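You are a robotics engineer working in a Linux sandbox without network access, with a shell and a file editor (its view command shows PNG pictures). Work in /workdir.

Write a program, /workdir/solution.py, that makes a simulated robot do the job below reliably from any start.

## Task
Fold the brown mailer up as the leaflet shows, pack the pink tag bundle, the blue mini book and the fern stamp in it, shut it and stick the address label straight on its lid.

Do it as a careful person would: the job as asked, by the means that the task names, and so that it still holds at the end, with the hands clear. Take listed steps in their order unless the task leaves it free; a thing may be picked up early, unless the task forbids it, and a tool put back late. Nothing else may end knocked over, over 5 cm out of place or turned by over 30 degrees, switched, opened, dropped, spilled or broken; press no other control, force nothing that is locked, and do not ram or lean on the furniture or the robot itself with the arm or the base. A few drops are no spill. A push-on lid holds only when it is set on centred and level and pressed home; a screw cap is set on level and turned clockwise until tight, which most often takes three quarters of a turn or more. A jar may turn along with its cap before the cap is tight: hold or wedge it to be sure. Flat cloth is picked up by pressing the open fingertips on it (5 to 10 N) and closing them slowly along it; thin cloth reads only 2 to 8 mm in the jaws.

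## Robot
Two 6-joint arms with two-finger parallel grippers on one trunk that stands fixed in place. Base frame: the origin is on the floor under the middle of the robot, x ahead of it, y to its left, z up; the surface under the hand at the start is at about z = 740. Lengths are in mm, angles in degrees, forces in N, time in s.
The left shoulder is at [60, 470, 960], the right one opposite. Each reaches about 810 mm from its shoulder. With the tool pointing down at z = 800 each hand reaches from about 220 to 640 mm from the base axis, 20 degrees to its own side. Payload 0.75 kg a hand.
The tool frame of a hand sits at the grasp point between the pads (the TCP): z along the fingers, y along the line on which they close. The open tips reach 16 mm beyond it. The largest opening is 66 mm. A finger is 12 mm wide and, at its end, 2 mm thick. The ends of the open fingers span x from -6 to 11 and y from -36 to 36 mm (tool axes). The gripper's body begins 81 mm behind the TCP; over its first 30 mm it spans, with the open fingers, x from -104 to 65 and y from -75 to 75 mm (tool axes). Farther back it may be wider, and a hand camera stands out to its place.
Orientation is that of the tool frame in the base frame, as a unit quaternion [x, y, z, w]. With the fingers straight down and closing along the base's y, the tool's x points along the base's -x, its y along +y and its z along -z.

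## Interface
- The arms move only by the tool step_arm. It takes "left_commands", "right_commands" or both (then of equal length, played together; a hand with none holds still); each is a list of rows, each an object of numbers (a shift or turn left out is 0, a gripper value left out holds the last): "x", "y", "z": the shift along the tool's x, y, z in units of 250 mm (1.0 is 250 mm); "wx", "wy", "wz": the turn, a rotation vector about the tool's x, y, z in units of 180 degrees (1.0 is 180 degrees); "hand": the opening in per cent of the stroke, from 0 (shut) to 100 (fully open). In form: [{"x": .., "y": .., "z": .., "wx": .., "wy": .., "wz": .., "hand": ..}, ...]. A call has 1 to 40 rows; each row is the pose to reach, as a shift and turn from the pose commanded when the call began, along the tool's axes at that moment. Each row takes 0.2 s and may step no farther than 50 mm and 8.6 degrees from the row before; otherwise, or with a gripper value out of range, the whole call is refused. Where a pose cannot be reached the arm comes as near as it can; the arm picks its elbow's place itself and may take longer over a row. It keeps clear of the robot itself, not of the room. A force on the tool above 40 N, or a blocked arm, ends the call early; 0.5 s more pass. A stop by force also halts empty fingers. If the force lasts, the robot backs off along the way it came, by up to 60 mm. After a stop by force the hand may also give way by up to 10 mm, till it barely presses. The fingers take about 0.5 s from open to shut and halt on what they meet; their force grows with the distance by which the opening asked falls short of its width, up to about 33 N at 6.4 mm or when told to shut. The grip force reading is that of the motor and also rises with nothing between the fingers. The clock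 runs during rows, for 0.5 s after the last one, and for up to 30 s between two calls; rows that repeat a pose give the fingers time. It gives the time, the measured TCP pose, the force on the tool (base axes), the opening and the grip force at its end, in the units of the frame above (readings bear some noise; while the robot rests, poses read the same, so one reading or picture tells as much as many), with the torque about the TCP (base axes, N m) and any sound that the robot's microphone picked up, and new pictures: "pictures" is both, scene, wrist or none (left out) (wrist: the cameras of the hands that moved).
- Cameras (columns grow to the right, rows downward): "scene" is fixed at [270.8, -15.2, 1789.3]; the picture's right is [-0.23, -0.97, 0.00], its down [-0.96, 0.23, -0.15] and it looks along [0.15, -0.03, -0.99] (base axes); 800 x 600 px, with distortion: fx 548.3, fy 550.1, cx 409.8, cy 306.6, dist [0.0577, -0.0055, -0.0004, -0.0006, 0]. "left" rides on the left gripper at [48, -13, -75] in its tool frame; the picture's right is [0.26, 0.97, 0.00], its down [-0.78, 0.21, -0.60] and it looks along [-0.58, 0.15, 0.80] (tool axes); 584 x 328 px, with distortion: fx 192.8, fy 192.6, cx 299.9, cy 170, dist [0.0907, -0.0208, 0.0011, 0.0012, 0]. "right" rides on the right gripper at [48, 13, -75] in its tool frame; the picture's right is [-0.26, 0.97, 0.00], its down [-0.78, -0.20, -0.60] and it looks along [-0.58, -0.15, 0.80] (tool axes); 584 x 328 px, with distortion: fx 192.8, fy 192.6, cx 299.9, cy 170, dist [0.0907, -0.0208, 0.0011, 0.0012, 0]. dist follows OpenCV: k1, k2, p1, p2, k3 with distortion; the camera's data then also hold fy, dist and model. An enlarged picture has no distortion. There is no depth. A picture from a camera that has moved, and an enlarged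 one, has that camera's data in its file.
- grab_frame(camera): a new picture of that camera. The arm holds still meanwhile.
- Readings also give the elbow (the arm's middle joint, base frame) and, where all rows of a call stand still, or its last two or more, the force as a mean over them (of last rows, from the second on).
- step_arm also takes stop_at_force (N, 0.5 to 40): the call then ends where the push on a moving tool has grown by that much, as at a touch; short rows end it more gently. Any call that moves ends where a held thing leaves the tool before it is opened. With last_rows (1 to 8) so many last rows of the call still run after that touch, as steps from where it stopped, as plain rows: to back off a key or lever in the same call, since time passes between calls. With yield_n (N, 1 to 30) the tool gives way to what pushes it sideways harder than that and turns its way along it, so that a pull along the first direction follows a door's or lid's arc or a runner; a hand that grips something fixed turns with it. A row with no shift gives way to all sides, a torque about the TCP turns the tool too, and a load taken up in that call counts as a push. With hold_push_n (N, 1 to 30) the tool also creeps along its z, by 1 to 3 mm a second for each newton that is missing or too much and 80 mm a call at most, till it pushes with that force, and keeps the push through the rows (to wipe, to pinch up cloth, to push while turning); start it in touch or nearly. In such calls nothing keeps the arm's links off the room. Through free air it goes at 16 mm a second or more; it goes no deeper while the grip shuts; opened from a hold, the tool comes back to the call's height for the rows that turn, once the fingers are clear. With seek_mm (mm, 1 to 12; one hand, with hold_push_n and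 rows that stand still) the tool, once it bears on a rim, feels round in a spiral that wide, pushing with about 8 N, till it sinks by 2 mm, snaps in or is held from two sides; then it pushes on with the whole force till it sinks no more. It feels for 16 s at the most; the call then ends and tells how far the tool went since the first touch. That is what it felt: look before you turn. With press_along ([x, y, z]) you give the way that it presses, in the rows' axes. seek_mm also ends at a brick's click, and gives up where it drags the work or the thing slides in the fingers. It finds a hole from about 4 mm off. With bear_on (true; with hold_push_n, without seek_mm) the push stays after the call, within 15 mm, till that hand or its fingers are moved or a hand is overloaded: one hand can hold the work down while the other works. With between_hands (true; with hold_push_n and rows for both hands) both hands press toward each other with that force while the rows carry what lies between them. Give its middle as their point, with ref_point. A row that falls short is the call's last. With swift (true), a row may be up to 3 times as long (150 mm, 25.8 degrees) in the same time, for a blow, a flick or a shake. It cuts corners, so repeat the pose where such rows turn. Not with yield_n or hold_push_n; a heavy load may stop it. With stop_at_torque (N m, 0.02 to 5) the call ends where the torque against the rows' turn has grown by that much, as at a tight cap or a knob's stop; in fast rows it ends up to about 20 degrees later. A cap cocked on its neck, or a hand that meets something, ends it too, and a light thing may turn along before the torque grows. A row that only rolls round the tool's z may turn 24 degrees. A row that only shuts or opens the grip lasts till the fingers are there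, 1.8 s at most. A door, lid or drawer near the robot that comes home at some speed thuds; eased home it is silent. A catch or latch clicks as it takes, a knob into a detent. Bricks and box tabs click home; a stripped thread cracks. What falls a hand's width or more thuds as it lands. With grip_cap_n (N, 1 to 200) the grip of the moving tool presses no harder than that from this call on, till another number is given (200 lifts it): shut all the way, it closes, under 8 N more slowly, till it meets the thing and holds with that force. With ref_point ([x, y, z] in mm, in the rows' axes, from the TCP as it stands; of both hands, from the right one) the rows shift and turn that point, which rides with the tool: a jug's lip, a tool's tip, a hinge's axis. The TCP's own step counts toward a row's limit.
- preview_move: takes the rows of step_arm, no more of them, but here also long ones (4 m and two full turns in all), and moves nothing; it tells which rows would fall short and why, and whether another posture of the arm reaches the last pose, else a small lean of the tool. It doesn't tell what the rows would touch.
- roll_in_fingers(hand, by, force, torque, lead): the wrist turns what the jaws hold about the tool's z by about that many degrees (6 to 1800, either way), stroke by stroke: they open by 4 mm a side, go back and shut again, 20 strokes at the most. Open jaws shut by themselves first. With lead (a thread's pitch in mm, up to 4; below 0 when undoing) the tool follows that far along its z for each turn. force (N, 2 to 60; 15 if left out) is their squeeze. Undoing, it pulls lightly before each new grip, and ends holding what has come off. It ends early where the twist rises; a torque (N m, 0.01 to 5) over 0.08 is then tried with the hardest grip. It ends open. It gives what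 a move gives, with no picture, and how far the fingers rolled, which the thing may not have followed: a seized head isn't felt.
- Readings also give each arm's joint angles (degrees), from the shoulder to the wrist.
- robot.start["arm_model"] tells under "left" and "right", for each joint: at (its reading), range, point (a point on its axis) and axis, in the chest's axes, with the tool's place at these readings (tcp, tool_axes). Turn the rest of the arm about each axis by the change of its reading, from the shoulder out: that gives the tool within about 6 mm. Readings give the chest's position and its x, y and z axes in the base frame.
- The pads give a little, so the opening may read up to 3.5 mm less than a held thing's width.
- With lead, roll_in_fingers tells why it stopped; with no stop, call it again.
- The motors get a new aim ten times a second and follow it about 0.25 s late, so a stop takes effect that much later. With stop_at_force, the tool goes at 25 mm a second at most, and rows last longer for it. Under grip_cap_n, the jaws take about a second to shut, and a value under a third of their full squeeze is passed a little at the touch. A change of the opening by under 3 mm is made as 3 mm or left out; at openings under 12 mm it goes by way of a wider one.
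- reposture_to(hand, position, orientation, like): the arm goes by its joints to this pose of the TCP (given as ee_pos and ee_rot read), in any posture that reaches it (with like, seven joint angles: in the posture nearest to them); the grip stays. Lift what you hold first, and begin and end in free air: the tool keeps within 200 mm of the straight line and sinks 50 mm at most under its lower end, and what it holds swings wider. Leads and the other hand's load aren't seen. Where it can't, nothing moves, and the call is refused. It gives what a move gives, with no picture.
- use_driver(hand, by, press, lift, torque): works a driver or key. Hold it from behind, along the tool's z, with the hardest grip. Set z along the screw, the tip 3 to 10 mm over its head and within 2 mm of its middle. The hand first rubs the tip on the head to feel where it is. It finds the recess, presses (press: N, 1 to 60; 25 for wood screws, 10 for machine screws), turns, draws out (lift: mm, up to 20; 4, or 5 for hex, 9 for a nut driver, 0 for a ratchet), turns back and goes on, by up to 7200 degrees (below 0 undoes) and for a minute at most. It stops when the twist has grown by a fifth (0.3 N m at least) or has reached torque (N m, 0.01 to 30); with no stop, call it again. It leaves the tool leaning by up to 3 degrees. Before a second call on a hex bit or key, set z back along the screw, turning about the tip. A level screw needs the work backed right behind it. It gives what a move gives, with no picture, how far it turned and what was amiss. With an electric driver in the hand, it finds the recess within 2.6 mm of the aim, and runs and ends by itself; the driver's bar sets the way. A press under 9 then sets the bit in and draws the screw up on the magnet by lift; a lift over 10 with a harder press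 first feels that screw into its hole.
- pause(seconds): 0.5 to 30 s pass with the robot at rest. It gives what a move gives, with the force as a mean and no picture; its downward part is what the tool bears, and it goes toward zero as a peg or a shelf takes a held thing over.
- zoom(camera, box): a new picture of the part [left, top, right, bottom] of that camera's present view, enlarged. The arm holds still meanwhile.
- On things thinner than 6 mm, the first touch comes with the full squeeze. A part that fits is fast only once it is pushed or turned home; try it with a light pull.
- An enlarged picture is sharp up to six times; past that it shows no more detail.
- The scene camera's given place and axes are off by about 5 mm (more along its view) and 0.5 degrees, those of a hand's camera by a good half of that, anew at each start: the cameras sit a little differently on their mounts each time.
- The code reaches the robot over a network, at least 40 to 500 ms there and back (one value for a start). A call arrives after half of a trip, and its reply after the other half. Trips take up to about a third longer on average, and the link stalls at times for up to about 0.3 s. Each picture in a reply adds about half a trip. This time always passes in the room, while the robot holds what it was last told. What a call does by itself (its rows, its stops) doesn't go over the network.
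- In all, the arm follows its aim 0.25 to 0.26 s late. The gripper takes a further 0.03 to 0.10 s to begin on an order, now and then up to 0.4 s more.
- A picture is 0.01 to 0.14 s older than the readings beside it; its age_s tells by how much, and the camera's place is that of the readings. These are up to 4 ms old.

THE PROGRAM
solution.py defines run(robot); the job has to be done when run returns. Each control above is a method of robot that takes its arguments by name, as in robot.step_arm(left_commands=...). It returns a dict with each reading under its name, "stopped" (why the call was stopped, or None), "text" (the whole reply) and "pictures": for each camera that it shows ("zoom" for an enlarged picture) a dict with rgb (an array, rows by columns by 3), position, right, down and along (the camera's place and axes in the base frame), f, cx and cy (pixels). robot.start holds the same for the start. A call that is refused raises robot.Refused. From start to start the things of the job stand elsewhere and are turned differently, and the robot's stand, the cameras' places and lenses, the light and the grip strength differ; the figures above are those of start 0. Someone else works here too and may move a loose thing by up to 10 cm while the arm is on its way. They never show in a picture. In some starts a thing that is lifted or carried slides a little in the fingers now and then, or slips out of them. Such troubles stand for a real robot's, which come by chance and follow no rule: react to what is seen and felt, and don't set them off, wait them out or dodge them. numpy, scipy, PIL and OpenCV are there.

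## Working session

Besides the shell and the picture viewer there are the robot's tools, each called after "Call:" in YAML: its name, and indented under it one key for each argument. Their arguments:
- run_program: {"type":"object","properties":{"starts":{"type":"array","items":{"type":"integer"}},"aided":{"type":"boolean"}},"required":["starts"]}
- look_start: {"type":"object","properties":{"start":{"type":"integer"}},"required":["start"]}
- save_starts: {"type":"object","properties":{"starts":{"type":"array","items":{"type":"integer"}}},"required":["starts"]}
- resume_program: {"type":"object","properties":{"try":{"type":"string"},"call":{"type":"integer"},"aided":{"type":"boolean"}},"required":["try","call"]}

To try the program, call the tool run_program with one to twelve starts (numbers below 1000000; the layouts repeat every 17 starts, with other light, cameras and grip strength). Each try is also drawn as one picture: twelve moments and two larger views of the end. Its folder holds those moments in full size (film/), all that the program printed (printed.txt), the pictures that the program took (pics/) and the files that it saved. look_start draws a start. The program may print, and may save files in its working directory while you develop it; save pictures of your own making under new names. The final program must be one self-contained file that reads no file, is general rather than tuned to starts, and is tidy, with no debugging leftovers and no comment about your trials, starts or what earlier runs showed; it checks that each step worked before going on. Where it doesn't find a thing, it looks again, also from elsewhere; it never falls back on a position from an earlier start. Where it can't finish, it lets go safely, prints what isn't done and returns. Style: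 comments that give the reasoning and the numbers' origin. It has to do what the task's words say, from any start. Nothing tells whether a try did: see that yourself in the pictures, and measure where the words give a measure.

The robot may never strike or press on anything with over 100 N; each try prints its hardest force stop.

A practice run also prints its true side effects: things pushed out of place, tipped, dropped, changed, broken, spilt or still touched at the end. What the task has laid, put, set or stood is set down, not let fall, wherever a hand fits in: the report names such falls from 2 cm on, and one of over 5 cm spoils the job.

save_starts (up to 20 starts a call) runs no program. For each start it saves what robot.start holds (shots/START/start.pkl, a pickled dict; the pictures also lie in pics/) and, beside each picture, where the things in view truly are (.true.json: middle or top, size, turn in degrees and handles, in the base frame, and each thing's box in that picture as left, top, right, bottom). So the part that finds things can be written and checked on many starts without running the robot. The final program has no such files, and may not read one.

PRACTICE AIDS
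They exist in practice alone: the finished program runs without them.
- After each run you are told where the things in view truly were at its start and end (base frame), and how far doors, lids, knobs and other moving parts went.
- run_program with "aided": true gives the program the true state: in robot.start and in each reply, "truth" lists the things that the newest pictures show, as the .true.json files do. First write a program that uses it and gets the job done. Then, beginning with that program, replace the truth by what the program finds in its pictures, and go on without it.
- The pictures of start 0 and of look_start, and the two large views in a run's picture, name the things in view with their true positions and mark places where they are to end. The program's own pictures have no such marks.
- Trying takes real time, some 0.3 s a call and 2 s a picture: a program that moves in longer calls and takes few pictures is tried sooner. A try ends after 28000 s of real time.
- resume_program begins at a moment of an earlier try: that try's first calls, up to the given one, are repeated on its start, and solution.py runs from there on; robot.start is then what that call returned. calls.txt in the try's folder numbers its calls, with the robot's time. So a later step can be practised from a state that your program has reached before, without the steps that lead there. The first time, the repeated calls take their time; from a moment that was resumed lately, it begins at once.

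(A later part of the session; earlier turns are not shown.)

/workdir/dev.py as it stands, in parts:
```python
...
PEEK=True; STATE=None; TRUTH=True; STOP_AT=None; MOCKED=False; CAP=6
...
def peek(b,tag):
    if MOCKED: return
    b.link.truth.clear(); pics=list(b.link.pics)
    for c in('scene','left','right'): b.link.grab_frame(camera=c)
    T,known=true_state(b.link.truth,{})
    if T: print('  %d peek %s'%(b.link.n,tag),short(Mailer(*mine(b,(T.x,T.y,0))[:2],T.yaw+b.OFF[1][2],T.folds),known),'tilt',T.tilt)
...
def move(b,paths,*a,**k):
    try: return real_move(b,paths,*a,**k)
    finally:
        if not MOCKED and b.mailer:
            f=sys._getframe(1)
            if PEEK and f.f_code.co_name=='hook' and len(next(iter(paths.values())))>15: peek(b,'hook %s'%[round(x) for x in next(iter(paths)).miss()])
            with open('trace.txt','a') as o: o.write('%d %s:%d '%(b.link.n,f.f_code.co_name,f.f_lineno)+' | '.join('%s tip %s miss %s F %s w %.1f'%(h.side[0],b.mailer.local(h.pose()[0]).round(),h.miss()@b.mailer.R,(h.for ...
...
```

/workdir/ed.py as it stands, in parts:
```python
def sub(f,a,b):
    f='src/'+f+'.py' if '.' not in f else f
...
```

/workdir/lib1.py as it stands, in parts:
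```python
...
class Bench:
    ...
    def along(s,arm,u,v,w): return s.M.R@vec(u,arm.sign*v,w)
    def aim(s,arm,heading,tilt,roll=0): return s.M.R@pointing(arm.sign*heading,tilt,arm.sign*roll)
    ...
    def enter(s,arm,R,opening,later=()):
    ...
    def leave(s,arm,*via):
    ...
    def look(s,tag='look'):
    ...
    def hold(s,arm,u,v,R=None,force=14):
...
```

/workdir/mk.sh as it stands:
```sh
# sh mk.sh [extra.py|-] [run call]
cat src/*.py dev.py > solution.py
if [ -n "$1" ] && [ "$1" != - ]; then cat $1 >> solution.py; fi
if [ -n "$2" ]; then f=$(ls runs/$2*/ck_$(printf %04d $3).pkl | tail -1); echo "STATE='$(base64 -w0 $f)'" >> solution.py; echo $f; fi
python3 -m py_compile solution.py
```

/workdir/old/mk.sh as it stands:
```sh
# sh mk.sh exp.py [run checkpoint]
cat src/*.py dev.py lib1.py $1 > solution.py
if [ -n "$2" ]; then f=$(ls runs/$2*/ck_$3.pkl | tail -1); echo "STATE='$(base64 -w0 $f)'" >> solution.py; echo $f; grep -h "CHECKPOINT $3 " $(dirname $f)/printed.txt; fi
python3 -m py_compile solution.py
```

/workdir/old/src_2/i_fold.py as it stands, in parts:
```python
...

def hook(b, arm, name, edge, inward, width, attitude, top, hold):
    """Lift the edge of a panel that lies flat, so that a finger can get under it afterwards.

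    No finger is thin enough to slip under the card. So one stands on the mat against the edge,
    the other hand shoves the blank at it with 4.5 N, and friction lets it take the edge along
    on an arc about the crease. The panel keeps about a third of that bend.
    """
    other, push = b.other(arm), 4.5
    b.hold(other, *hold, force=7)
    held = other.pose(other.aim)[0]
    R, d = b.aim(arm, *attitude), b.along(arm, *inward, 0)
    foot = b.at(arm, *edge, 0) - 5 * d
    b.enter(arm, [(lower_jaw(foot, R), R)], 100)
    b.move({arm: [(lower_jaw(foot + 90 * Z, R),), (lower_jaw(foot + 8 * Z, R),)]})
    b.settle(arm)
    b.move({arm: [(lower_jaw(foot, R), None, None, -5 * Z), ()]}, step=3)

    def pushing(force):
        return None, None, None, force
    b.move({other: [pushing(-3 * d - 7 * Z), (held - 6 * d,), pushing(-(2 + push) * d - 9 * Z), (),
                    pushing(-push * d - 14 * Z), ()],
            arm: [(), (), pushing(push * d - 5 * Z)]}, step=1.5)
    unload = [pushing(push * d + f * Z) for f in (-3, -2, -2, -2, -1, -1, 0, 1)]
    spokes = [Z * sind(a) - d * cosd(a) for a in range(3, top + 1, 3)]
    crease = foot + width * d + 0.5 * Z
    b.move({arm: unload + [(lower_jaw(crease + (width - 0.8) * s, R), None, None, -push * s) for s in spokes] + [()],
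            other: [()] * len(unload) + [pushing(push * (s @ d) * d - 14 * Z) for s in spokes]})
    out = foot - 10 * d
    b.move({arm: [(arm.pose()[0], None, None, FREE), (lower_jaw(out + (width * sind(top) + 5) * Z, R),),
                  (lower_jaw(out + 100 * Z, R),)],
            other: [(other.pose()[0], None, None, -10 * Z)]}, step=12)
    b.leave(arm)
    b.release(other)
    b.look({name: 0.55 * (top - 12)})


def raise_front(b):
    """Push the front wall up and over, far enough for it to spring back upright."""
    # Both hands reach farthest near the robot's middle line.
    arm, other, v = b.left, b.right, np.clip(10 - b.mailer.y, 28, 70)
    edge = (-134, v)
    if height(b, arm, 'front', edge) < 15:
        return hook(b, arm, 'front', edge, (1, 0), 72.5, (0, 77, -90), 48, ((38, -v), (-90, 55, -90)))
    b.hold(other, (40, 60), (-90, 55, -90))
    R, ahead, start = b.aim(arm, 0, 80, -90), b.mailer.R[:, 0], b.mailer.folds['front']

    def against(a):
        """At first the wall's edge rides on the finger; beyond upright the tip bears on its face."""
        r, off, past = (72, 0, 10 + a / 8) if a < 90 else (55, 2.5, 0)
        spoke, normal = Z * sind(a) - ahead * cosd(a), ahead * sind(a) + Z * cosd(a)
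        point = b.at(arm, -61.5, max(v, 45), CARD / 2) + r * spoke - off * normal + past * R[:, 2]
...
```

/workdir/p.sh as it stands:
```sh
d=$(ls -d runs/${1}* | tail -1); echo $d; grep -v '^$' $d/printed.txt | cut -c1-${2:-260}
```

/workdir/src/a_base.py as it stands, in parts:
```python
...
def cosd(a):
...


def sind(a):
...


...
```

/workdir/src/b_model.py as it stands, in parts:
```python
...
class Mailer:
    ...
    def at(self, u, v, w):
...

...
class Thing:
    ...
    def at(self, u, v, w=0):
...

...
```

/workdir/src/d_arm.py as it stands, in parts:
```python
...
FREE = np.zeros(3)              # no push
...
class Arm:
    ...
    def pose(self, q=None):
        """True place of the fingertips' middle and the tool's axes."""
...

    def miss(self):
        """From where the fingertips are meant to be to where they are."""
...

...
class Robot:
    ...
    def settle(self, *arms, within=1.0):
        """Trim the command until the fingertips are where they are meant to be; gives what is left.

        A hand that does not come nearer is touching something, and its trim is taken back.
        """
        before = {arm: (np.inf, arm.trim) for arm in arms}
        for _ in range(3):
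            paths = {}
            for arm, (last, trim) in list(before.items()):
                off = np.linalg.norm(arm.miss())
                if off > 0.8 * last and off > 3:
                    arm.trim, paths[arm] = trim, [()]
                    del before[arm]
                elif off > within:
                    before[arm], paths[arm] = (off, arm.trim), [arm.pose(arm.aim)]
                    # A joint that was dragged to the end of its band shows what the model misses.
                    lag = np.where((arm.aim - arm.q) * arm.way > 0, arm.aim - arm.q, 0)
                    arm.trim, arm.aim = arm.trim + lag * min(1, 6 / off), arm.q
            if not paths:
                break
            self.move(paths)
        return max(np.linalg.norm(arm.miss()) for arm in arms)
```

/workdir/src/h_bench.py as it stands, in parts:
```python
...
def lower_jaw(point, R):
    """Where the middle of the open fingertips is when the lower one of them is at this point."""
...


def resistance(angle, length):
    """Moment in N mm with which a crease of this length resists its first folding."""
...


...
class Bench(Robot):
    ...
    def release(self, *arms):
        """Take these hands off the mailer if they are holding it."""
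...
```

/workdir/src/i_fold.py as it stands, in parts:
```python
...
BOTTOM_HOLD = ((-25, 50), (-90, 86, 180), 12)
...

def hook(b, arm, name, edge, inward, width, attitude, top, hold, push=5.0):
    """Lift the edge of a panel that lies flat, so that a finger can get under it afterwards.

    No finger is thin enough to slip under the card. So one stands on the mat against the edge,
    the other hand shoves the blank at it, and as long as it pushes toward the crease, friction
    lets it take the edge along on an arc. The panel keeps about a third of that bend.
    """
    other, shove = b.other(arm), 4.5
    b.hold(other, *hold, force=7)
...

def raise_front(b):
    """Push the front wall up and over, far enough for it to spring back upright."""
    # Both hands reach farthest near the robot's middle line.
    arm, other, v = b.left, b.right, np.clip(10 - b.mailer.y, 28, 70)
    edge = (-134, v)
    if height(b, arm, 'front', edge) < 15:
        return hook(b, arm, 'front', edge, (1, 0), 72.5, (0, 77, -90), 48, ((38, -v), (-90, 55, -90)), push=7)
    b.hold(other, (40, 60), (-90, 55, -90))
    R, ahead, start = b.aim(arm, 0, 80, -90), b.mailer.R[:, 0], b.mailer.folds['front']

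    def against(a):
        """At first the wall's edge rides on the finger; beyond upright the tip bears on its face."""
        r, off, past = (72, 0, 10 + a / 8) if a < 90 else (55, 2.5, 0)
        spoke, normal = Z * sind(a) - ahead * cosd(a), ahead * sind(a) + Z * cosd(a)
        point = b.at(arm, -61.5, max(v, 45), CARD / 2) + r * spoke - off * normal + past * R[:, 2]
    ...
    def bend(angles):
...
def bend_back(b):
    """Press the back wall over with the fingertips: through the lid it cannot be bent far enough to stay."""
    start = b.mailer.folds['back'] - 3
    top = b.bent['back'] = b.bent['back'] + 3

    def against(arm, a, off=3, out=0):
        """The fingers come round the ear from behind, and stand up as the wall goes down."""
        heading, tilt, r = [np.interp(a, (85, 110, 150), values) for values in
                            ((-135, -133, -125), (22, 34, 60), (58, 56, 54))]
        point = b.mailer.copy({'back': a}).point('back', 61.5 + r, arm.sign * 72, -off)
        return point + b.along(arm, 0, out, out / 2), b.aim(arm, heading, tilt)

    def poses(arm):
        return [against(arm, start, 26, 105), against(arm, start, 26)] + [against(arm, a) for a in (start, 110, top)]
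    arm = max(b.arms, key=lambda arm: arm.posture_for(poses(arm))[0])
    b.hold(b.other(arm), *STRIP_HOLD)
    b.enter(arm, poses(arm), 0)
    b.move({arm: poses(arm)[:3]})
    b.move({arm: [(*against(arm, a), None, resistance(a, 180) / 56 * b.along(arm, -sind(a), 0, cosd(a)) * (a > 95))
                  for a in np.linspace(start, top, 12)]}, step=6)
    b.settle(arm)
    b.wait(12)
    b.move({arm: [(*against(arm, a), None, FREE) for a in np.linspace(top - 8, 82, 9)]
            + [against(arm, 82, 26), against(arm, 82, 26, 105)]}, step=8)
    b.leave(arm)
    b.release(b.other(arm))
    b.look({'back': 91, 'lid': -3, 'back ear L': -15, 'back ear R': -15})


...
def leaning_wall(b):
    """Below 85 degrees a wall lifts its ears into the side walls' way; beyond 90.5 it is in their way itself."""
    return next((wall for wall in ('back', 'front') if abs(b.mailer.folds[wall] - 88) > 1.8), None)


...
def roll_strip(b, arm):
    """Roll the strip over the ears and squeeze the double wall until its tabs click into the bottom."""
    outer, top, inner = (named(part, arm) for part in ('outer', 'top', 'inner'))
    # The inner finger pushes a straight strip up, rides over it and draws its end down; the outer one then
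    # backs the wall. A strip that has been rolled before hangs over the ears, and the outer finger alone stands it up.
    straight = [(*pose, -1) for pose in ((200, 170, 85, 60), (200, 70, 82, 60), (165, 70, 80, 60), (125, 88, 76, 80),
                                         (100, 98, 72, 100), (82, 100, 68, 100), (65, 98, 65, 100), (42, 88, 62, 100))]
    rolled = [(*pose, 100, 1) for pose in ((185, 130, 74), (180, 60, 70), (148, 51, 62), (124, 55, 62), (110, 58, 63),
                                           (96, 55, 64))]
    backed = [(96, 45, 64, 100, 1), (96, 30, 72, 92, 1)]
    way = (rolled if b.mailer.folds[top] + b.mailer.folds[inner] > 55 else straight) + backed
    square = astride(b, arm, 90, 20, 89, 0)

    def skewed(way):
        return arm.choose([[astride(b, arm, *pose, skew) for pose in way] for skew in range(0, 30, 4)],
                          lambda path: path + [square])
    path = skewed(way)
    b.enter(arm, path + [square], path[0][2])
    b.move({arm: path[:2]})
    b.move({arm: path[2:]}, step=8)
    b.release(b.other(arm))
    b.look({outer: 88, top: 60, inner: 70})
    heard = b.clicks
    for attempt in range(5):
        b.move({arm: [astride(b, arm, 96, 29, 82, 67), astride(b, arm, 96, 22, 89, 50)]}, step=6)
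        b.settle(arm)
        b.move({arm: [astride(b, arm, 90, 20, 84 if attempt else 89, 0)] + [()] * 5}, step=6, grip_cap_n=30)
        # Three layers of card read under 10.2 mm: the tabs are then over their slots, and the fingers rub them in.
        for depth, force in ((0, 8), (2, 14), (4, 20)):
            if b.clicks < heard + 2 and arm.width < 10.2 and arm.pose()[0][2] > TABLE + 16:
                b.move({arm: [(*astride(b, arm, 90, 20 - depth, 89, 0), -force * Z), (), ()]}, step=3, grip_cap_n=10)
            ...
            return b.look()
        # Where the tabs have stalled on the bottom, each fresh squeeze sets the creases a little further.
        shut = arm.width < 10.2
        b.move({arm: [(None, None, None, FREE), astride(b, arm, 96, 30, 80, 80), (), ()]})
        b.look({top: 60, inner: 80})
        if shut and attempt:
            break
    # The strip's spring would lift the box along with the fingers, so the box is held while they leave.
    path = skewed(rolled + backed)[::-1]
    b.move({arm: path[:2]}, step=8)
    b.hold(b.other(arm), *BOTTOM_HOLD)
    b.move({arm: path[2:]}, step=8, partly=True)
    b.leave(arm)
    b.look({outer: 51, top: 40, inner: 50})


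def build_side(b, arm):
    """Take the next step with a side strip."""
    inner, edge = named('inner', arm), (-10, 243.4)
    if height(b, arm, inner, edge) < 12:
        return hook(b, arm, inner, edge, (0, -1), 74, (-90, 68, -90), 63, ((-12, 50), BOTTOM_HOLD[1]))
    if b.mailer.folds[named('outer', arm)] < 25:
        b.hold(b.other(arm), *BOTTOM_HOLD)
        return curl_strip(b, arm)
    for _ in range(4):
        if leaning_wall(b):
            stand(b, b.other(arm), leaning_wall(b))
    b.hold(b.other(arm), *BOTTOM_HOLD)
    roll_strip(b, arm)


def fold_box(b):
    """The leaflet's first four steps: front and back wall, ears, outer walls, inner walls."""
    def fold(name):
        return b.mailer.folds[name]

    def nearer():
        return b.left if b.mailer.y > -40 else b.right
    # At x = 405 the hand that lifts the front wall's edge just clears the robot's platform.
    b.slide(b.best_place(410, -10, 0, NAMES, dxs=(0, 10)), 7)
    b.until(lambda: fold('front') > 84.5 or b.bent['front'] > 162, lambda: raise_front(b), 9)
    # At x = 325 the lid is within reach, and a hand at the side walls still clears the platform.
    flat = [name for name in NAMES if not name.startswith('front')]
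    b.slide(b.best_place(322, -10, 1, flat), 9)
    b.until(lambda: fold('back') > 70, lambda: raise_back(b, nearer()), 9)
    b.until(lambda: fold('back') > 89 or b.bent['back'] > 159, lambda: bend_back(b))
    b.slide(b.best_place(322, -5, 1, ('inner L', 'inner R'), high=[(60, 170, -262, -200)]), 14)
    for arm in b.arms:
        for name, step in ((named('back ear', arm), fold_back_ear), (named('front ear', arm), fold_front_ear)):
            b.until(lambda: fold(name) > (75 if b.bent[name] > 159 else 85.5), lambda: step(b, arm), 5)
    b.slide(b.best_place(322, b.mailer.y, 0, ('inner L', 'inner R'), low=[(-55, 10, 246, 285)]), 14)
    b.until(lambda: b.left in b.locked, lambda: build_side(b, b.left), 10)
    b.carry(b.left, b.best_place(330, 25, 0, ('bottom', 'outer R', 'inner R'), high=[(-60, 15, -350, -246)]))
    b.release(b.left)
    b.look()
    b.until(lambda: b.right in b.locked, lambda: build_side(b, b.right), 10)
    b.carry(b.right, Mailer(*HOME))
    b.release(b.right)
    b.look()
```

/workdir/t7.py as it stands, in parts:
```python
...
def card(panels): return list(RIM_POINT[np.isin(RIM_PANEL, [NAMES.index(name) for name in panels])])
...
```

```bash
cd /workdir && sh p.sh 041 230 | head -60; grep -n "def run" -B45 -A25 runs/041*/solution.py | cut -c1-230 | tail -75
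```

```text
runs/041_start16
522 2b  tip [-9. 66. 41.] err [ 1.4 -0.8  1.9] F [-2.  4.  3.] back=85 backearL=90 backearR=87 front=85 frontearL=90 frontearR=85 innerL=45 outerL=90 topL=74 @310,-7,741 y3 t0
526 look front=85 back=85 lid=-6 outerL=90 topL=74 innerL=45 frontearR=85 backearR=87 outerR=-4 topR=12 @310,-7 y3 ? ['front ear L', 'back ear L']
CHECKPOINT rolledL call 526
529 2c 33.0  tip [-10.  79.  23.] err [-0.3 -0.7  0.5] F [-2.  4.  3.] back=85 backearR=86 front=85 frontearR=85 innerL=60 lid=-6 outerL=89 topL=95 @308,-6,741 y3 t0
531 pinch 23.3  tip [-10.  91.  20.] err [0.4 0.9 0.2] F [ 3. -5. -2.] back=86 backearR=86 front=85 frontearR=85 innerL=75 lid=-6 outerL=89 topL=90 @309,2,742 y3 t0
535 open front=85 back=85 lid=-6 outerL=87 topL=79 innerL=56 frontearR=85 backearR=86 @310,-4 y3 ? ['front ear L', 'back ear L', 'outer R', 'top R', 'inner R']
537 2c 33.0  tip [-10.  80.  22.] err [-0.1  0.4 -0.4] F [-2.  5.  3.] back=85 backearR=86 front=85 frontearR=85 innerL=67 lid=-6 outerL=89 topL=89 @311,-2,741 y3 t0
539 pinch 20.7  tip [-11.  91.  19.] err [-0.8  1.2 -0.9] F [ 3. -5.  0.] back=85 backearR=86 front=85 frontearR=85 innerL=85 lid=-6 outerL=89 topL=83 @311,4,742 y3 t0
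543 open front=85 back=85 lid=-6 outerL=87 topL=73 innerL=61 frontearR=85 backearR=86 @311,-3 y3 ? ['front ear L', 'back ear L', 'outer R', 'top R', 'inner R']
548 2c 32.8  tip [-11.  80.  22.] err [-1.1  0.8 -0. ] F [ 1. -0.  2.] back=85 backearR=86 front=85 frontearR=85 innerL=73 lid=-6 outerL=89 topL=84 @312,0,742 y3 t0
550 pinch 8.4  tip [-8. 91. 21.] err [2.1 1.2 1.4] F [ 3. -4. -3.] back=85 backearR=86 front=85 frontearR=85 innerL=106 lid=-6 outerL=90 topL=75 @316,-2,749 y3 t5
552 down 8.8  tip [-8. 92. 20.] err [2.2 2.  0.2] F [-3.  8. 13.] back=85 backearR=86 front=85 frontearR=85 innerL=101 lid=-6 outerL=90 topL=79 @316,0,742 y4 t0
NOTE 553 heard: click, click
554 down 9.0  tip [-8. 91. 15.] err [ 1.8  1.1 -2.9] F [ 0. -0. 13.] back=87 backearR=86 front=88 frontearR=85 innerL=100 lid=-6 outerL=90 topL=80 @316,0,742 y3 t0
557 look front=88 back=88 lid=-6 outerL=90 topL=80 innerL=100 frontearR=85 backearR=86 @316,0 y3 ? ['front ear L', 'back ear L', 'outer R', 'top R', 'inner R']
560 carried  tip [  7. 125.  14.] err [-0.3  0.6 -0.9] F [ 2. -5.  0.] back=88 backearR=86 front=88 frontearR=85 innerL=100 lid=-6 outerL=90 topL=80 @328,36,742 y-1 t0
566 look front=89 back=87 lid=-5 outerL=90 topL=80 innerL=99 frontearR=85 @328,36 y-1 ? ['front ear L', 'back ear L', 'back ear R']
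CHECKPOINT stripL call 566
  hook [-1.6 -2.4 -0.5] [-1.6 -2.3 -0.4] [-1.2 -3.5  0.3] [-1.3 -3.9 -0.3]
583 hooked  back=88 backearR=86 front=88 frontearR=85 innerL=99 innerR=36 outerL=90 topL=80 topR=12 @325,29,741 y0 t0
589 look front=89 back=88 lid=-6 outerL=90 topL=80 innerL=99 frontearR=85 backearR=86 innerR=13 @325,29 y0 ? ['flap', 'front ear L', 'back ear L']
CHECKPOINT hookedR call 589
597 look front=88 back=88 lid=-5 backearL=90 outerL=90 topL=80 innerL=99 frontearR=85 backearR=86 @325,29 y0 ? ['flap', 'front ear L', 'wing R', 'outer R', 'top R', 'inner R']
605 under  tip [ -33. -171.   55.] err [ 0.3 -1.9  0.3] F [ 0. -1. -5.] back=88 backearL=90 front=88 frontearR=85 innerL=99 innerR=26 outerL=90 outerR=10 topL=80 topR=8 @325,29,741 y0 t0
607 gripped 2.0  tip [ -36. -189.   39.] err [-2.8  5.7  2.5] F [2. 6. 2.] back=88 backearL=90 front=88 frontearR=85 innerL=99 innerR=32 outerL=90 outerR=11 topL=80 topR=10 @325,28,741 y-1 t0
609 raised  tip [ -36. -155.   93.] err [-3.1  0.8 -2.8] F [-2. -2. -3.] back=88 backearL=90 front=88 frontearR=85 innerL=99 innerR=26 outerL=90 outerR=43 topL=80 topR=7 @324,27,745 y-1 t2
611 raised  tip [-34. -88. 113.] err [-1.  -5.9 -4.6] F [-4. -9. -4.] backearL=90 front=88 frontearR=89 innerL=99 innerR=14 outerL=90 outerR=88 topL=80 @325,28,744 y-1 t2
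618 curled front=88 back=88 backearL=90 outerL=90 topL=80 innerL=99 frontearR=85 backearR=87 outerR=47 innerR=16 @325,29 y-1 ? ['lid', 'flap', 'front ear L', 'wing L', 'wing R']
CHECKPOINT raised call 618
624 2b  tip [ -9. -67.  41.] err [1.5 0.4 1.8] F [-3. -5.  2.] backearL=90 backearR=90 front=88 frontearR=90 innerL=99 innerR=36 outerL=90 outerR=90 topL=80 topR=82 @325,29,741 y-1 t0
628 look front=88 back=88 lid=-6 outerL=90 topL=80 innerL=99 outerR=90 topR=85 innerR=34 @325,30 y-1 ? ['flap', 'front ear L', 'back ear L', 'wing L', 'front ear R', 'back ear R']
CHECKPOINT rolledR call 628
631 2c 33.0  tip [-10. -79.  22.] err [-0.5  0.  -0.7] F [0. 1. 3.] back=88 front=88 frontearL=90 innerL=99 innerR=58 lid=-6 outerL=90 outerR=89 topR=98 @323,28,741 y0 t0
633 pinch 24.6  tip [ -9. -90.  20.] err [ 1.5 -0.1 -0.3] F [ 4.  7. -0.] back=88 front=88 frontearL=90 innerL=99 innerR=71 lid=-6 outerL=90 outerR=89 topR=93 @325,22,742 y0 t0
637 open front=88 back=88 lid=-6 frontearL=90 outerL=90 topL=80 innerL=99 outerR=87 topR=82 innerR=52 @325,29 y-1 ? ['flap', 'back ear L', 'wing L', 'front ear R', 'back ear R']
641 2c 31.7  tip [-10. -80.  22.] err [-0.5 -0.6  0.1] F [ 5.  7. -4.] back=88 front=88 frontearL=90 innerL=99 innerR=62 lid=-6 outerL=90 outerR=89 topR=95 @326,28,742 y-1 t0
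643 pinch 20.5  tip [-11. -90.  22.] err [-0.9  0.3  2. ] F [ 4.  6. -0.] back=88 front=88 frontearL=90 innerL=99 innerR=82 lid=-5 outerL=90 outerR=89 topR=85 @325,24,742 y-1 t0
647 open front=88 back=88 lid=-5 frontearL=90 outerL=90 topL=80 innerL=99 outerR=87 topR=76 innerR=58 @325,29 y-1 ? ['flap', 'back ear L', 'wing L', 'front ear R', 'back ear R']
652 2c 33.0  tip [ -9. -81.  23.] err [ 1.  -1.5  0.5] F [ 5.  7. -4.] back=88 front=88 frontearL=90 innerL=99 innerR=69 lid=-5 outerL=90 outerR=89 topR=87 @327,27,742 y0 t0
654 pinch 8.4  tip [ -8. -92.  23.] err [ 2.3 -1.6  3.5] F [ 2.  3. -0.] back=88 front=88 frontearL=90 innerL=99 innerR=104 lid=-5 outerL=90 outerR=90 topR=76 @329,28,750 y-1 t5
656 down 8.4  tip [ -7. -92.  23.] err [ 2.9 -1.5  2.7] F [-3. -6. 13.] back=88 front=88 frontearL=90 innerL=99 innerR=103 lid=-5 outerL=90 outerR=90 topR=77 @330,27,742 y-1 t0
658 down 8.4  tip [ -6. -92.  23.] err [ 3.6 -1.6  4.7] F [ -6. -10.  25.] back=88 front=88 frontearL=90 innerL=99 innerR=102 lid=-5 outerL=90 outerR=90 topR=78 @330,27,741 y-1 t0
NOTE 659 heard: click, click
660 down 8.4  tip [ -7. -91.  22.] err [ 3.5 -0.7  6.3] F [ -7. -12.  30.] back=88 front=88 frontearL=90 innerL=99 innerR=100 lid=-5 outerL=90 outerR=90 topR=80 @330,27,741 y-1 t0
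663 look front=89 back=89 lid=-5 frontearL=90 outerL=90 topL=81 innerL=99 outerR=90 topR=80 innerR=100 @330,27 y-1 ? ['flap', 'back ear L', 'wing L', 'front ear R', 'back ear R']
666 carried  tip [  13. -101.   22.] err [ 1.7 -1.  -0.4] F [-5. -5.  2.] back=89 front=89 frontearL=90 innerL=99 innerR=100 lid=-5 outerL=90 outerR=90 topR=80 @354,16,741 y0 t0
672 look front=91 back=87 frontearL=90 outerL=90 topL=80 innerL=99 outerR=90 topR=81 innerR=99 @356,14 y0 ? ['flap', 'back ear L', 'front ear R', 'back ear R']
CHECKPOINT box call 672
918-        def J(v,w,t): R=s.aim(arm,-90,t,-90); return jaw(s.at(arm,-33,v,w),R),R
919-        d=s.along(arm,0,-1,0)
920-        s.enter(arm,J(255,4,55)[1],100,[J(255,4,55),J(110,100,60)])
921-        bot.move({arm:[J(258,70,55),J(252,9,55) if hook else J(235,25,55)]}); bot.settle(arm)
922-        def G(outer,top,inner,opening=0,r=38):
923-            Rs,ts=s.M.copy({'outer '+k:outer,'top '+k:top,'inner '+k:inner}).frames(); i=NAMES.index('inner '+k)
924-            return Rs[i]@vec(-33,arm.sign*(173.1+r),1.5+0.33*opening-1.5*(opening>0))+ts[i],Rs[i]@pointing(-90*arm.sign,0,-90*arm.sign),opening
925-        bot.move({arm:[J(*p) for p in [(248,4,55),(228,5,55)]*hook+[(212,18,55)]]+[G(2,8,45,100)]},step=8); s.rep('under',arm,arm.side)
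926-        bot.move({arm:[G(2,8,45,o) for o in (80,60,40,25,12,0,0,0,0)]}); s.rep('gripped %.1f'%arm.width,arm,arm.side)
927-        for part in ([(15,8,40),(30,8,33),(45,8,26)],[(60,8,19),(75,8,12),(91,8,5)]):
928-            bot.move({arm:[G(*f) for f in part]},step=10); s.rep('raised',arm,arm.side)
929-        bot.link.pause(seconds=6)
930-        bot.move({arm:[G(*f) for f in [(75,8,10),(55,8,15)]]},step=12)
931-        p,R,_=G(55,8,15); bot.move({arm:[(p,R,50),(),()]}); bot.move({arm:[(p-55*R[:,2],),(s.at(arm,-33,250,130),)]}); s.look('curled'); s.ck('raised')
932-        s.roll(arm,other)
933-    def D(s,arm,v,w,tilt,o,finger=1):
934-        R=s.aim(arm,-90,tilt,90); y=R[:,1]*np.sign(R[:,1]@s.along(arm,0,-1,0))
935-        return s.at(arm,-10,v,w)+finger*y*o*.33,R,o
936-    def path2b(s,arm):
937-        D=lambda *a:s.D(arm,*a); U=lambda v,w,t,o=100:D(v,w,t,o,-1)
938-        return [U(200,170,85,60),U(200,70,82,60),U(165,70,80,60),U(125,88,76,80),U(100,98,72),U(82,100,68),U(65,98,65),U(42,88,62),D(96,45,64,100),D(96,30,72,92)]
939-    def roll(s,arm,other):
940-        bot=s.bot; k='RL'[arm.sign>0]; D=lambda *a:s.D(arm,*a); P=s.path2b(arm)
941-        s.leave(arm); s.enter(arm,P[0][1],60,P); bot.move({arm:P[:2]}); bot.move({arm:P[2:]},step=8); s.rep('2b',arm,arm.side)
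942-        s.unhold(other); s.look(); s.ck('rolled'+k)
943-        bot.clicks=0
944-        for attempt in range(4):
945-            bot.move({arm:[D(96,29,82,67),D(96,22,89,50)]},step=6); bot.settle(arm); s.rep('2c %.1f'%arm.width,arm,arm.side)
946-            bot.move({arm:[D(90,20,89-5*(attempt>0),0),(),(),(),(),()]},step=6,grip_cap_n=15 if attempt<2 else 30); s.rep('pinch %.1f'%arm.width,arm,arm.side)
947-            if arm.width<10.2 and not bot.clicks:
948-                p,R,_=D(90,20,89,0)
949-                for dz,f in ((0,8),(2,14),(4,20)):
950-                    bot.move({arm:[(p-dz*Z,R,0,-f*Z),(),()]},step=3,grip_cap_n=10); s.rep('down %.1f'%arm.width,arm,arm.side)
951-                    if bot.clicks: break
952-            if bot.clicks: break
953-            bot.move({arm:[(None,None,None,NONE),D(96,30,80,80),(),()]}); s.look('open')
954-        else: raise Failed('tabs')
955-        s.M.folds.update({'outer '+k:90,'top '+k:80,'inner '+k:100})
956-    def carry(s,arm,goal):
957-        bot=s.bot; p,R=arm.pose(); p0,R0=s.M.local(p),s.M.R.T@R
958-        bot.move({arm:[(p,R,0,-2*Z),(),()]},grip_cap_n=20)
959-        bot.move({arm:[(goal.at(*p0),goal.R@R0,0,-2*Z),(),()]},step=8); s.rep('carried',arm)
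960-        s.M=goal.copy(s.M.folds)
961-    def unpinch(s,arm):
962-        bot=s.bot; p,R=arm.pose(); bot.move({arm:[(p,R,0,NONE),()]}); bot.move({arm:[(p,R,45),(),()]},grip_cap_n=200); s.leave(arm,p+90*Z)
963:def run(link):
964-    bot,S=begin(link); L,Rr=bot.left,bot.right; bot.clicks=0
965-    try:
966-        s=Bench(bot,S['M'],S['OFF'])
967-        s.roll(L,Rr); s.look(); s.carry(L,Mailer(325,40,0)); s.unpinch(L); s.look(); s.ck('stripL')
968-        s.hook(Rr,(-10,243.4),(0,-1),73,(-90,68,-90),48,(-12,50),(-90,86,180)); s.ck('hookedR')
969-        s.hold(L,-25,50,s.aim(L,-90,86,180),force=12); s.look()
970-        s.strip(Rr,L); s.look(); s.carry(Rr,Mailer(350,20,0)); s.unpinch(Rr); s.look(); s.ck('box')
971-    except Exception as e: print('FAILED',traceback.format_exc()[-500:])
972-    end()
973-STATE='gASVixIAAAAAAAB9lCiMBGFybXOUXZQofZQojARzaWRllIwEbGVmdJSMBHNpZ26USwGMBGhvbWWUjBZudW1weS5fY29yZS5tdWx0aWFycmF5lIwMX3JlY29uc3RydWN0lJOUjAVudW1weZSMB25kYXJyYXmUk5RLAIWUQwFilIeUUpQoSwFLBoWUaAuMBWR0eXBllJOUjAJmOJSJiIeUUpQoSwO
```

```bash
cd /workdir && sh p.sh 055_start2 170 | sed -n '14,62p' | grep -v 'moved<'; grep 'bend_back' -A1 runs/055_start2/trace.txt | cut -c1-120 | head -24; for r in 051_start0 052_start0 055_start2; do stat -c '%y' runs/$r/solution.py runs/$r/printed.txt; tail -1 runs/$r/calls.txt; done
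```

```text
  174 peek hook [9, 8, -7] F=47 @413,-9,-1.8 tilt 0
184 270s hook<raise_front<fold_box: F=21 @412,-10,-1.8
  203 peek dwell F=151 FeL=-44 FeR=-44 @414,-9,-1.8 tilt 0
213 328s raise_front<fold_box: F=89 FeL=-23 FeR=-23 @414,-9,-1.8
228 357s slide<fold_box: F=89 FeL=-23 FeR=-23 @336,-7,-0.8
247 386s slide<fold_box: F=89 FeL=-23 FeR=-23 @326,-10,0.2
  262 peek hook [-1, 2, -1] wL=30 @322,-5,1.2 tilt 0
275 430s hook<raise_back<fold_box: F=89 FeL=-23 wL=10? FeR=-23 @322,-5,1.2
  303 peek dwell F=89 B=141 lid=6 FeL=-23 BeL=-12 wL=-6 FeR=-23 BeR=-12 @315,-6,-0.8 tilt 0
314 516s raise_back<fold_box: F=89 B=81 FeL=-23 FeR=-23 @311,-6,0.2
  331 peek dwell F=89 B=142 FeL=-23 FeR=-23 BeR=-13 @311,-7,0.2 tilt 0
341 573s bend_back<fold_box: F=89 B=83 FeL=-23? FeR=-23 @311,-7,0.2
  358 peek dwell F=89 B=145 FeL=-23 FeR=-23 BeR=-20 @311,-7,0.2 tilt 0
368 632s bend_back<fold_box: F=89 B=84 FeL=-23 BeL=-8 FeR=-23? BeR=-8 @310,-7,0.2
  385 peek dwell F=89 B=147 FeL=-23 FeR=-23 BeR=-25 @309,-7,0.2 tilt 0
395 690s bend_back<fold_box: F=90 B=86 FeL=-23 BeL=-12 FeR=-23? BeR=-12 @309,-7,0.2
408 713s slide<fold_box: F=89 B=84 FeL=-23 BeL=-12? FeR=-23 BeR=-12 @321,5,0.2
  424 peek dwell F=89 B=74 FeL=-23 BeL=146 FeR=-23 BeR=-12 @321,5,0.2 tilt 0
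430 758s fold_back_ear<fold_box: F=89 B=74 FeL=-23 BeL=87 FeR=-23 BeR=-12 @321,5,0.2
447 804s fold_front_ear<fold_box: F=87 B=74 FeL=88 BeL=87 FeR=-23 BeR=-12 @316,6,2.2
  463 peek dwell F=87 B=70 FeL=88 BeL=87 BeR=148 @316,6,2.2 tilt 0
469 854s fold_back_ear<fold_box: F=87 B=70 FeL=88 BeL=87 FeR=-23? BeR=88 @316,6,2.2
484 901s fold_front_ear<fold_box: F=86 B=70 FeL=87 BeL=87 FeR=86 BeR=88? @313,6,1.2
  499 peek hook [-2, 0, 1] F=86 B=70 FeL=87 BeL=87 tL=10 iL=56 FeR=86 BeR=88 @312,13,1.2 tilt 0
509 947s hook<build_side<fold_box: F=89 B=70 FeL=87 BeL=87 iL=26 FeR=86? BeR=88? @312,13,1.2
534 989s curl_strip<build_side<fold_box: F=86 B=70 FeL=88 BeL=87 oL=49 tL=5? iL=20? FeR=86 BeR=88 @311,13,1.2
546 1019s stand<build_side<fold_box: F=86? B=86 lid=-4 FeL=88? BeL=87 oL=48 iL=23 FeR=86? BeR=88 @305,13,-2.8
559 1040s stand<build_side<fold_box: F=87 B=86 lid=-3 FeL=87 BeL=87? oL=48 iL=23 FeR=86? BeR=88 @302,14,-3.8
572 1061s stand<build_side<fold_box: F=87 B=85 FeL=87 BeL=87? oL=48 iL=23 FeR=86? BeR=88 @299,14,-5.8
583 1080s stand<build_side<fold_box: F=89 B=86 lid=-2 FeL=87 BeL=87? oL=48 iL=23 FeR=86? BeR=88 @296,15,-6.8
599 1112s roll_strip<build_side<fold_box: F=86 B=86 FeL=90 BeL=90 oL=90 tL=13 iL=108 FeR=86 BeR=88? @296,15,-6.8
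609 1124s roll_strip<build_side<fold_box: F=87 B=86 FeL=89 BeL=89 oL=87 tL=36 iL=105 FeR=85 BeR=88? @296,18,-7.8 tilt 6
619 1137s roll_strip<build_side<fold_box: F=87 B=85 FeL=89 BeL=89 oL=85 tL=39 iL=94 FeR=85 BeR=88? @302,17,-7.8
  FAILED at 625 build_side:1378>roll_strip:1360>hold:940>moved:912
the mailer has moved; letting go and looking again
639 1167s fold_box: F=88 B=86 lid=-3 FeL=87 BeL=86? oL=52 tL=34 iL=79 FeR=85? BeR=87 @309,-4,-3.8
652 1189s stand<build_side<fold_box: F=87 B=86 lid=-2 FeL=87 BeL=86? oL=51 tL=34 iL=79 FeR=85? BeR=87 @307,-3,-5.8
323 bend_back:1186 r tip [ 78. -71.  57.] miss [ 0.2  0.6 -0.2] F [ 9.  4. -4.] w 0.0
324 bend_back:1187 r tip [ 22. -72.  39.] miss [7.4 0.3 9.7] F [5. 1. 6.] w 0.0
325 settle:559 r tip [ 20. -72.  37.] miss [ 5.2 -0.1  7.5] F [ 2. -4. 14.] w 0.0
--
332 bend_back:1191 r tip [  95. -177.  107.] miss [-1.3  0.  -0.4] F [ 8.  3. -4.] w 0.0
333 leave:838 r tip [   7. -289.  234.] miss [-0.5  1.  -1.2] F [ 5.  1. -2.] w 0.0
--
351 bend_back:1186 r tip [ 76. -72.  58.] miss [-0.  -0.1 -0.1] F [ 8.  4. -4.] w 0.0
352 bend_back:1187 r tip [ 22. -71.  36.] miss [8.8 1.2 9.1] F [ 5. -0. 14.] w 0.0
353 settle:559 r tip [ 21. -71.  34.] miss [7.7 1.  7.4] F [ 3. -1. 14.] w 0.0
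--
359 bend_back:1191 r tip [  97. -178.  108.] miss [ 0.2 -1.3  0.3] F [ 7.  2. -4.] w 0.0
360 leave:838 r tip [   8. -291.  233.] miss [ 0.1 -0.7 -1.6] F [ 6.  1. -1.] w 0.0
--
378 bend_back:1186 r tip [ 75. -72.  58.] miss [-0.1  0.4 -0.2] F [ 8.  4. -5.] w 0.0
379 bend_back:1187 r tip [ 20. -70.  34.] miss [7.9 1.5 9.6] F [ 4. -1. 14.] w 0.0
380 settle:559 r tip [ 19. -70.  32.] miss [7.1 1.7 8. ] F [ 3. -1. 17.] w 0.0
--
386 bend_back:1191 r tip [  97. -177.  107.] miss [-0.  -0.2 -0.5] F [ 8.  3. -4.] w 0.0
387 leave:838 r tip [   9. -290.  234.] miss [-0.1 -0.1 -0.7] F [ 5. -0. -2.] w 0.0
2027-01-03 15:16:26.342210833 +0000
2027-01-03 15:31:27.184436485 +0000
304 426.1 s grab_frame
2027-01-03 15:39:44.244941190 +0000
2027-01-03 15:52:39.891460336 +0000
270 437.3 s zoom
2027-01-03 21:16:42.574857662 +0000
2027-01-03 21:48:53.762488796 +0000
824 1473.7 s step_arm
```

```bash
cd /workdir && cp -r src old/src_055 && cat ed.py && PYTHONPATH=. python3 - <<'EOF'
from ed import sub
s=open('src/i_fold.py').read()
a=s.index('def hook('); e=s.index('def raise_front')
s=s[:a]+'''def hook(b, arm, name, edge, inward, width, attitude, top, hold):
    """Lift the edge of a panel that lies flat, so that a finger can get under it afterwards.

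    No finger is thin enough to slip under the card. So one slides along the mat up to the edge
    while the other hand pins the blank, and as long as it pushes toward the crease, friction
    lets it take the edge along on an arc. The panel keeps about a third of that bend.
    """
    other, push = b.other(arm), 7
    b.hold(other, *hold, force=18)
    R, d = b.aim(arm, *attitude), b.along(arm, *inward, 0)
    foot = b.at(arm, *edge, 0)

    def finger(point, force=None):
        return lower_jaw(point, R), R, None, force
    b.enter(arm, [finger(foot)], 100)
    b.move({arm: [finger(foot - 5 * d + 90 * Z), finger(foot - 5 * d + 8 * Z)]})
    b.settle(arm)
    b.move({arm: [finger(foot - 5 * d, -3 * Z), ()]}, step=3)
    b.move({arm: [finger(foot, push * d - 3 * Z), (), ()], other: [(None, None, None, -3 * d - 18 * Z)]})
    # The edge slips off a finger that keeps moving, but stays on one that halts every few millimetres.
    for a in range(3, top + 1, 3):
        spoke = Z * sind(a) - d * cosd(a)
        b.move({arm: [finger(foot + width * d + 0.5 * Z + (width - 0.8) * spoke, -push * spoke)]})
    out = foot - 15 * d
    b.move({arm: [(arm.pose()[0], None, None, FREE), finger(out + (width * sind(top) + 5) * Z), finger(out + 100 * Z)],
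            other: [(other.pose()[0], None, None, -10 * Z)]}, step=12)
    b.leave(arm)
    b.release(other)
    b.look({name: 0.55 * (top - 15)})


'''+s[e:]
open('src/i_fold.py','w').write(s)
f='src/i_fold.py'
sub(f,"((38, -v), (-90, 55, -90)), push=7)","((38, -v), (-90, 55, -90)))")
sub(f,"(-90, 68, -90), 63,","(-90, 68, -90), 54,")
sub(f,"top = b.bent['back'] = b.bent['back'] + 3","top = b.bent['back'] = b.bent['back'] + 5")
sub(f,"""    b.move({arm: [(*against(arm, a), None, resistance(a, 180) / 56 * b.along(arm, -sind(a), 0, cosd(a)) * (a > 95))
""","""    # Past 137 degrees the ears bear on the side strips, and the wall takes a much harder push.
    b.move({arm: [(*against(arm, a), None, np.interp(a, (95, 137, 150), (0, 2.5, 6)) * b.along(arm, -sind(a), 0, cosd(a)))
""")
sub(f,"fold('back') > 89 or b.bent['back'] > 159","fold('back') > 86 or b.bent['back'] > 159")
sub(f,"abs(b.mailer.folds[wall] - 88) > 1.8","abs(b.mailer.folds[wall] - 87.6) > 2.4")
sub(f,"""    straight = [(*pose, -1) for pose in ((200, 170, 85, 60), (200, 70, 82, 60), (165, 70, 80, 60), (125, 88, 76, 80),
                                         (100, 98, 72, 100), (82, 100, 68, 100), (65, 98, 65, 100), (42, 88, 62, 100))]
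""","""    straight = [(*pose, -1) for pose in (
        (200, 170, 85, 60), (200, 70, 82, 60), (165, 70, 80, 60), (125, 80, 76, 80), (101, 83, 74, 100),
        (92, 81, 73, 100), (88, 74, 72, 100), (83, 73, 71, 100), (68, 76, 67, 100), (44, 76, 63, 100))]
""")
sub(f,"""    b.move({arm: path[2:]}, step=8)
    b.release(b.other(arm))
    b.look({outer: 88, top: 60, inner: 70})
""","""    b.move({arm: path[2:5]}, step=8)
    b.settle(arm)
    b.move({arm: path[5:8]}, step=2)
    b.move({arm: path[7:]}, step=8)
    b.release(b.other(arm))
    b.look({outer: 88, top: 75, inner: 45})
""")
sub(f,"""    path = skewed(rolled + backed)[::-1]
    b.move({arm: path[:2]}, step=8)
    b.hold(b.other(arm), *BOTTOM_HOLD)
    b.move({arm: path[2:]}, step=8, partly=True)
""","""    b.move({arm: skewed(rolled + backed)[-1:]}, step=8)
    b.look({outer: 80, top: 50, inner: 70})
    b.hold(b.other(arm), *BOTTOM_HOLD)
    b.move({arm: skewed(rolled + backed)[::-1]}, step=8, partly=True)
""")
sub(f,"    for _ in range(4):\n        if leaning_wall(b):","    for _ in range(3):\n        if leaning_wall(b):")
sub('dev.py',"""if PEEK and f.f_code.co_name=='hook' and len(next(iter(paths.values())))>15: peek(b,'hook %s'%[round(x) for x in next(iter(paths)).miss()])""","""if PEEK and f.f_code.co_name=='roll_strip' and k.get('step')==2: peek(b,'iron %s'%[round(x) for x in next(iter(paths)).miss()])""")
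EOF
sh mk.sh x1.py; python3 mock.py 2 11 2>&1 | grep -v '^     \|^  from' | tail -20; sh mk.sh - 055_start2 534
```

```text
def sub(f,a,b):
    f='src/'+f+'.py' if '.' not in f else f
    s=open(f).read(); assert s.count(a)==1,(f,a,s.count(a)); open(f,'w').write(s.replace(a,b))
MOCK call 159 move<move<bend_back left limit [  28.   66.   51.   63.   93. -122.]
place (322, -5, 1) 322 7
place (322, 7, 0) 322 7
place (330, 25, 0) 330 81
MOCK call 466 move<move<roll_strip hands near 12.0
MOCK call 505 move<move<roll_strip hands near 12.0
MOCK call 664 move<move<stick_label right platform [ 183. -327.  838.]
MOCK call 685 move<move<stick_label right platform [189. -50. 839.]
The mailer is folded, packed, shut and labelled.

start 2 t 1364 calls 715
place (410, -10, 0) 410 38
place (322, -10, 1) 322 18
place (322, -5, 1) 322 51
place (322, 51, 0) 322 47
place (330, 25, 0) 330 29
MOCK call 685 move<move<stick_label right platform [190. -53. 838.]
The mailer is folded, packed, shut and labelled.

start 11 t 1367 calls 715
runs/055_start2/ck_0534.pkl
```

```bash
cd /workdir && PYTHONPATH=. python3 - <<'EOF'
from ed import sub
sub('i_fold',"(68, 76, 67, 100), (44, 76, 63, 100)","(68, 78, 66, 100), (48, 80, 61, 100)")
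EOF
sh mk.sh x1.py; python3 mock.py 2 2>&1 | grep -v '^     \|^  from' | grep MOCK; sh mk.sh - 055_start2 534
```

```text
MOCK call 159 move<move<bend_back left limit [  28.   66.   51.   63.   93. -122.]
MOCK call 466 move<move<roll_strip hands near 12.0
MOCK call 505 move<move<roll_strip hands near 12.0
MOCK call 664 move<move<stick_label right platform [ 183. -327.  838.]
MOCK call 685 move<move<stick_label right platform [189. -50. 839.]
runs/055_start2/ck_0534.pkl
```

Call:
resume_program:
  try: "055_start2"
  call: 534
  aided: true

```text
start 2: the program ran to its end; ended at 1152 s after 98 calls; force stops 0; side effects: none; picture: runs/059_start2/film.png
truly, at the start (base frame, mm): brown mailer middle [288.0, 17.0, 741.0], turned -87.0 degrees; pink tag bundle middle [434.0, 333.0, 748.0], turned -90.0 degrees; brown mailer inside top [292.0, 17.0, 743.0], turned -87.0 degrees; blue mini book middle [545.0, 329.0, 748.0], turned 68.0 degrees; fern stamp middle [336.0, 392.0, 748.0], turned -90.0 degrees; address label middle [378.0, -333.0, 815.0], turned -109.0 degrees; brown mailer right outer wall middle [295.0, -113.0, 741.0], turned to 0.0 degrees (shut 90.0, open 0.0); brown mailer front wall middle [191.0, 11.0, 741.0], turned to 0.0 degrees (shut 90.0, open 0.0); brown mailer back wall middle [386.0, 22.0, 741.0], turned to -0.0 degrees (shut 90.0, open 0.0); brown mailer right front ear middle [198.0, -106.0, 741.0], turned to -0.0 degrees (shut 90.0, open 0.0); brown mailer right back ear middle [391.0, -96.0, 741.0], turned to 0.0 degrees (shut 90.0, open 0.0); brown mailer right wall top middle [297.0, -153.0, 741.0], turned to 0.0 degrees (shut 90.0, open 0.0); brown mailer left outer wall middle [281.0, 146.0, 741.0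], turned to 0.0 degrees (shut 90.0, open 0.0); brown mailer right inner wall middle [299.0, -192.0, 741.0], turned to 0.0 degrees (shut 90.0, open 0.0); brown mailer left front ear middle [185.0, 129.0, 741.0], turned to -0.0 degrees (shut 90.0, open 0.0); brown mailer left back ear middle [379.0, 139.0, 741.0], turned to 0.0 degrees (shut 90.0, open 0.0)
truly, at the end (base frame, mm): brown mailer middle [389.0, -13.0, 742.0], turned -80.0 degrees; pink tag bundle middle [434.0, 333.0, 748.0], turned -90.0 degrees; brown mailer inside top [393.0, -12.0, 743.0], turned -80.0 degrees; blue mini book middle [545.0, 329.0, 748.0], turned 68.0 degrees; fern stamp middle [336.0, 392.0, 748.0], turned -90.0 degrees; address label middle [378.0, -333.0, 815.0], turned -109.0 degrees; brown mailer left inner wall middle [363.0, 140.0, 836.0], turned to 26.6 degrees (shut 90.0, open 0.0); label feeder middle [414.0, -345.0, 777.0], turned -109.0 degrees; brown mailer left wall top middle [365.0, 129.0, 799.0], turned to 1.4 degrees (shut 90.0, open 0.0); brown mailer left lid wing middle [476.0, 113.0, 866.0], turned to 2.5 degrees (shut 90.0, open 0.0); brown mailer right inner wall middle [424.0, -219.0, 742.0], turned to 0.1 degrees (shut 90.0, open 0.0); brown mailer right wall top middle [417.0, -180.0, 742.0], turned to 0.1 degrees (shut 90.0, open 0.0); brown mailer right front ear middle [368.0, -110.0, 779.0], turned to 85.7 degrees (shut 90.0, open 0.0); brown mailer left outer wall middle [369.0, 103.0, 769.0], turned to 48.2 degrees (shut 90.0, open 0.0); brown mailer right outer wall middle [411.0, -141.0, 741.0], turned to -0.0 degrees (shut 90.0, open 0.0); brown mailer left front ear middle [338.0, 71.0, 779.0], turned to 87.4 degrees (shut 90.0, open 0.0)
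truly, parts that move: brown mailer right outer wall turns from 90 (shut) to 0 (open) degrees: 0 at the start, -4.3 to 1.9 on the way, -0 at the end; brown mailer front wall turns from 90 (shut) to 0 (open) degrees: 0 at the start, 0 to 151 on the way, 86 at the end; brown mailer back wall turns from 90 (shut) to 0 (open) degrees: -0 at the start, -0 to 147.2 on the way, 71 at the end; brown mailer right front ear turns from 90 (shut) to 0 (open) degrees: -0 at the start, -44.3 to 144 on the way, 85.7 at the end; brown mailer right back ear turns from 90 (shut) to 0 (open) degrees: 0 at the start, -26.8 to 146.1 on the way, 86.3 at the end; brown mailer right wall top turns from 90 (shut) to 0 (open) degrees: 0 at the start, -0.2 to 1.9 on the way, 0.1 at the end; brown mailer left outer wall turns from 90 (shut) to 0 (open) degrees: 0 at the start, 0 to 90.3 on the way, 48.2 at the end; brown mailer right inner wall turns from 90 (shut) to 0 (open) degrees: 0 at the start, 0 to 2.7 on the way, 0.1 at the end
```

```bash
cd /workdir; sh p.sh 059 190 | grep -v 'moved<\|find_'
```

```text
runs/059_start2
558 1029s slide<fold_box: F=87 B=69 FeL=87 BeL=87? wL=3 oL=47 iL=26 FeR=86 BeR=88? @369,-7,8.2
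576 1059s slide<fold_box: F=87 B=69 FeL=87 BeL=87? wL=2 oL=48 iL=27 FeR=86 BeR=88? @383,-14,10.2
595 1090s slide<fold_box: F=87 B=69 FeL=87 BeL=87? wL=2 oL=48 iL=27 FeR=86 BeR=88? @385,-18,10.2
614 1121s slide<fold_box: F=87 B=69 FeL=87? BeL=87? wL=2 oL=48 iL=27 FeR=86 BeR=88? @390,-23,11.2
632 1151s slide<fold_box: F=87 B=70 FeL=87 BeL=87? wL=2 oL=48 iL=27 FeR=86 BeR=88? @388,-14,10.2
Stopped: no progress. Not done: folding the mailer, packing the pink tag bundle, packing the blue mini book, packing the fern stamp, shutting the mailer, sticking the label on, smoothing the
```

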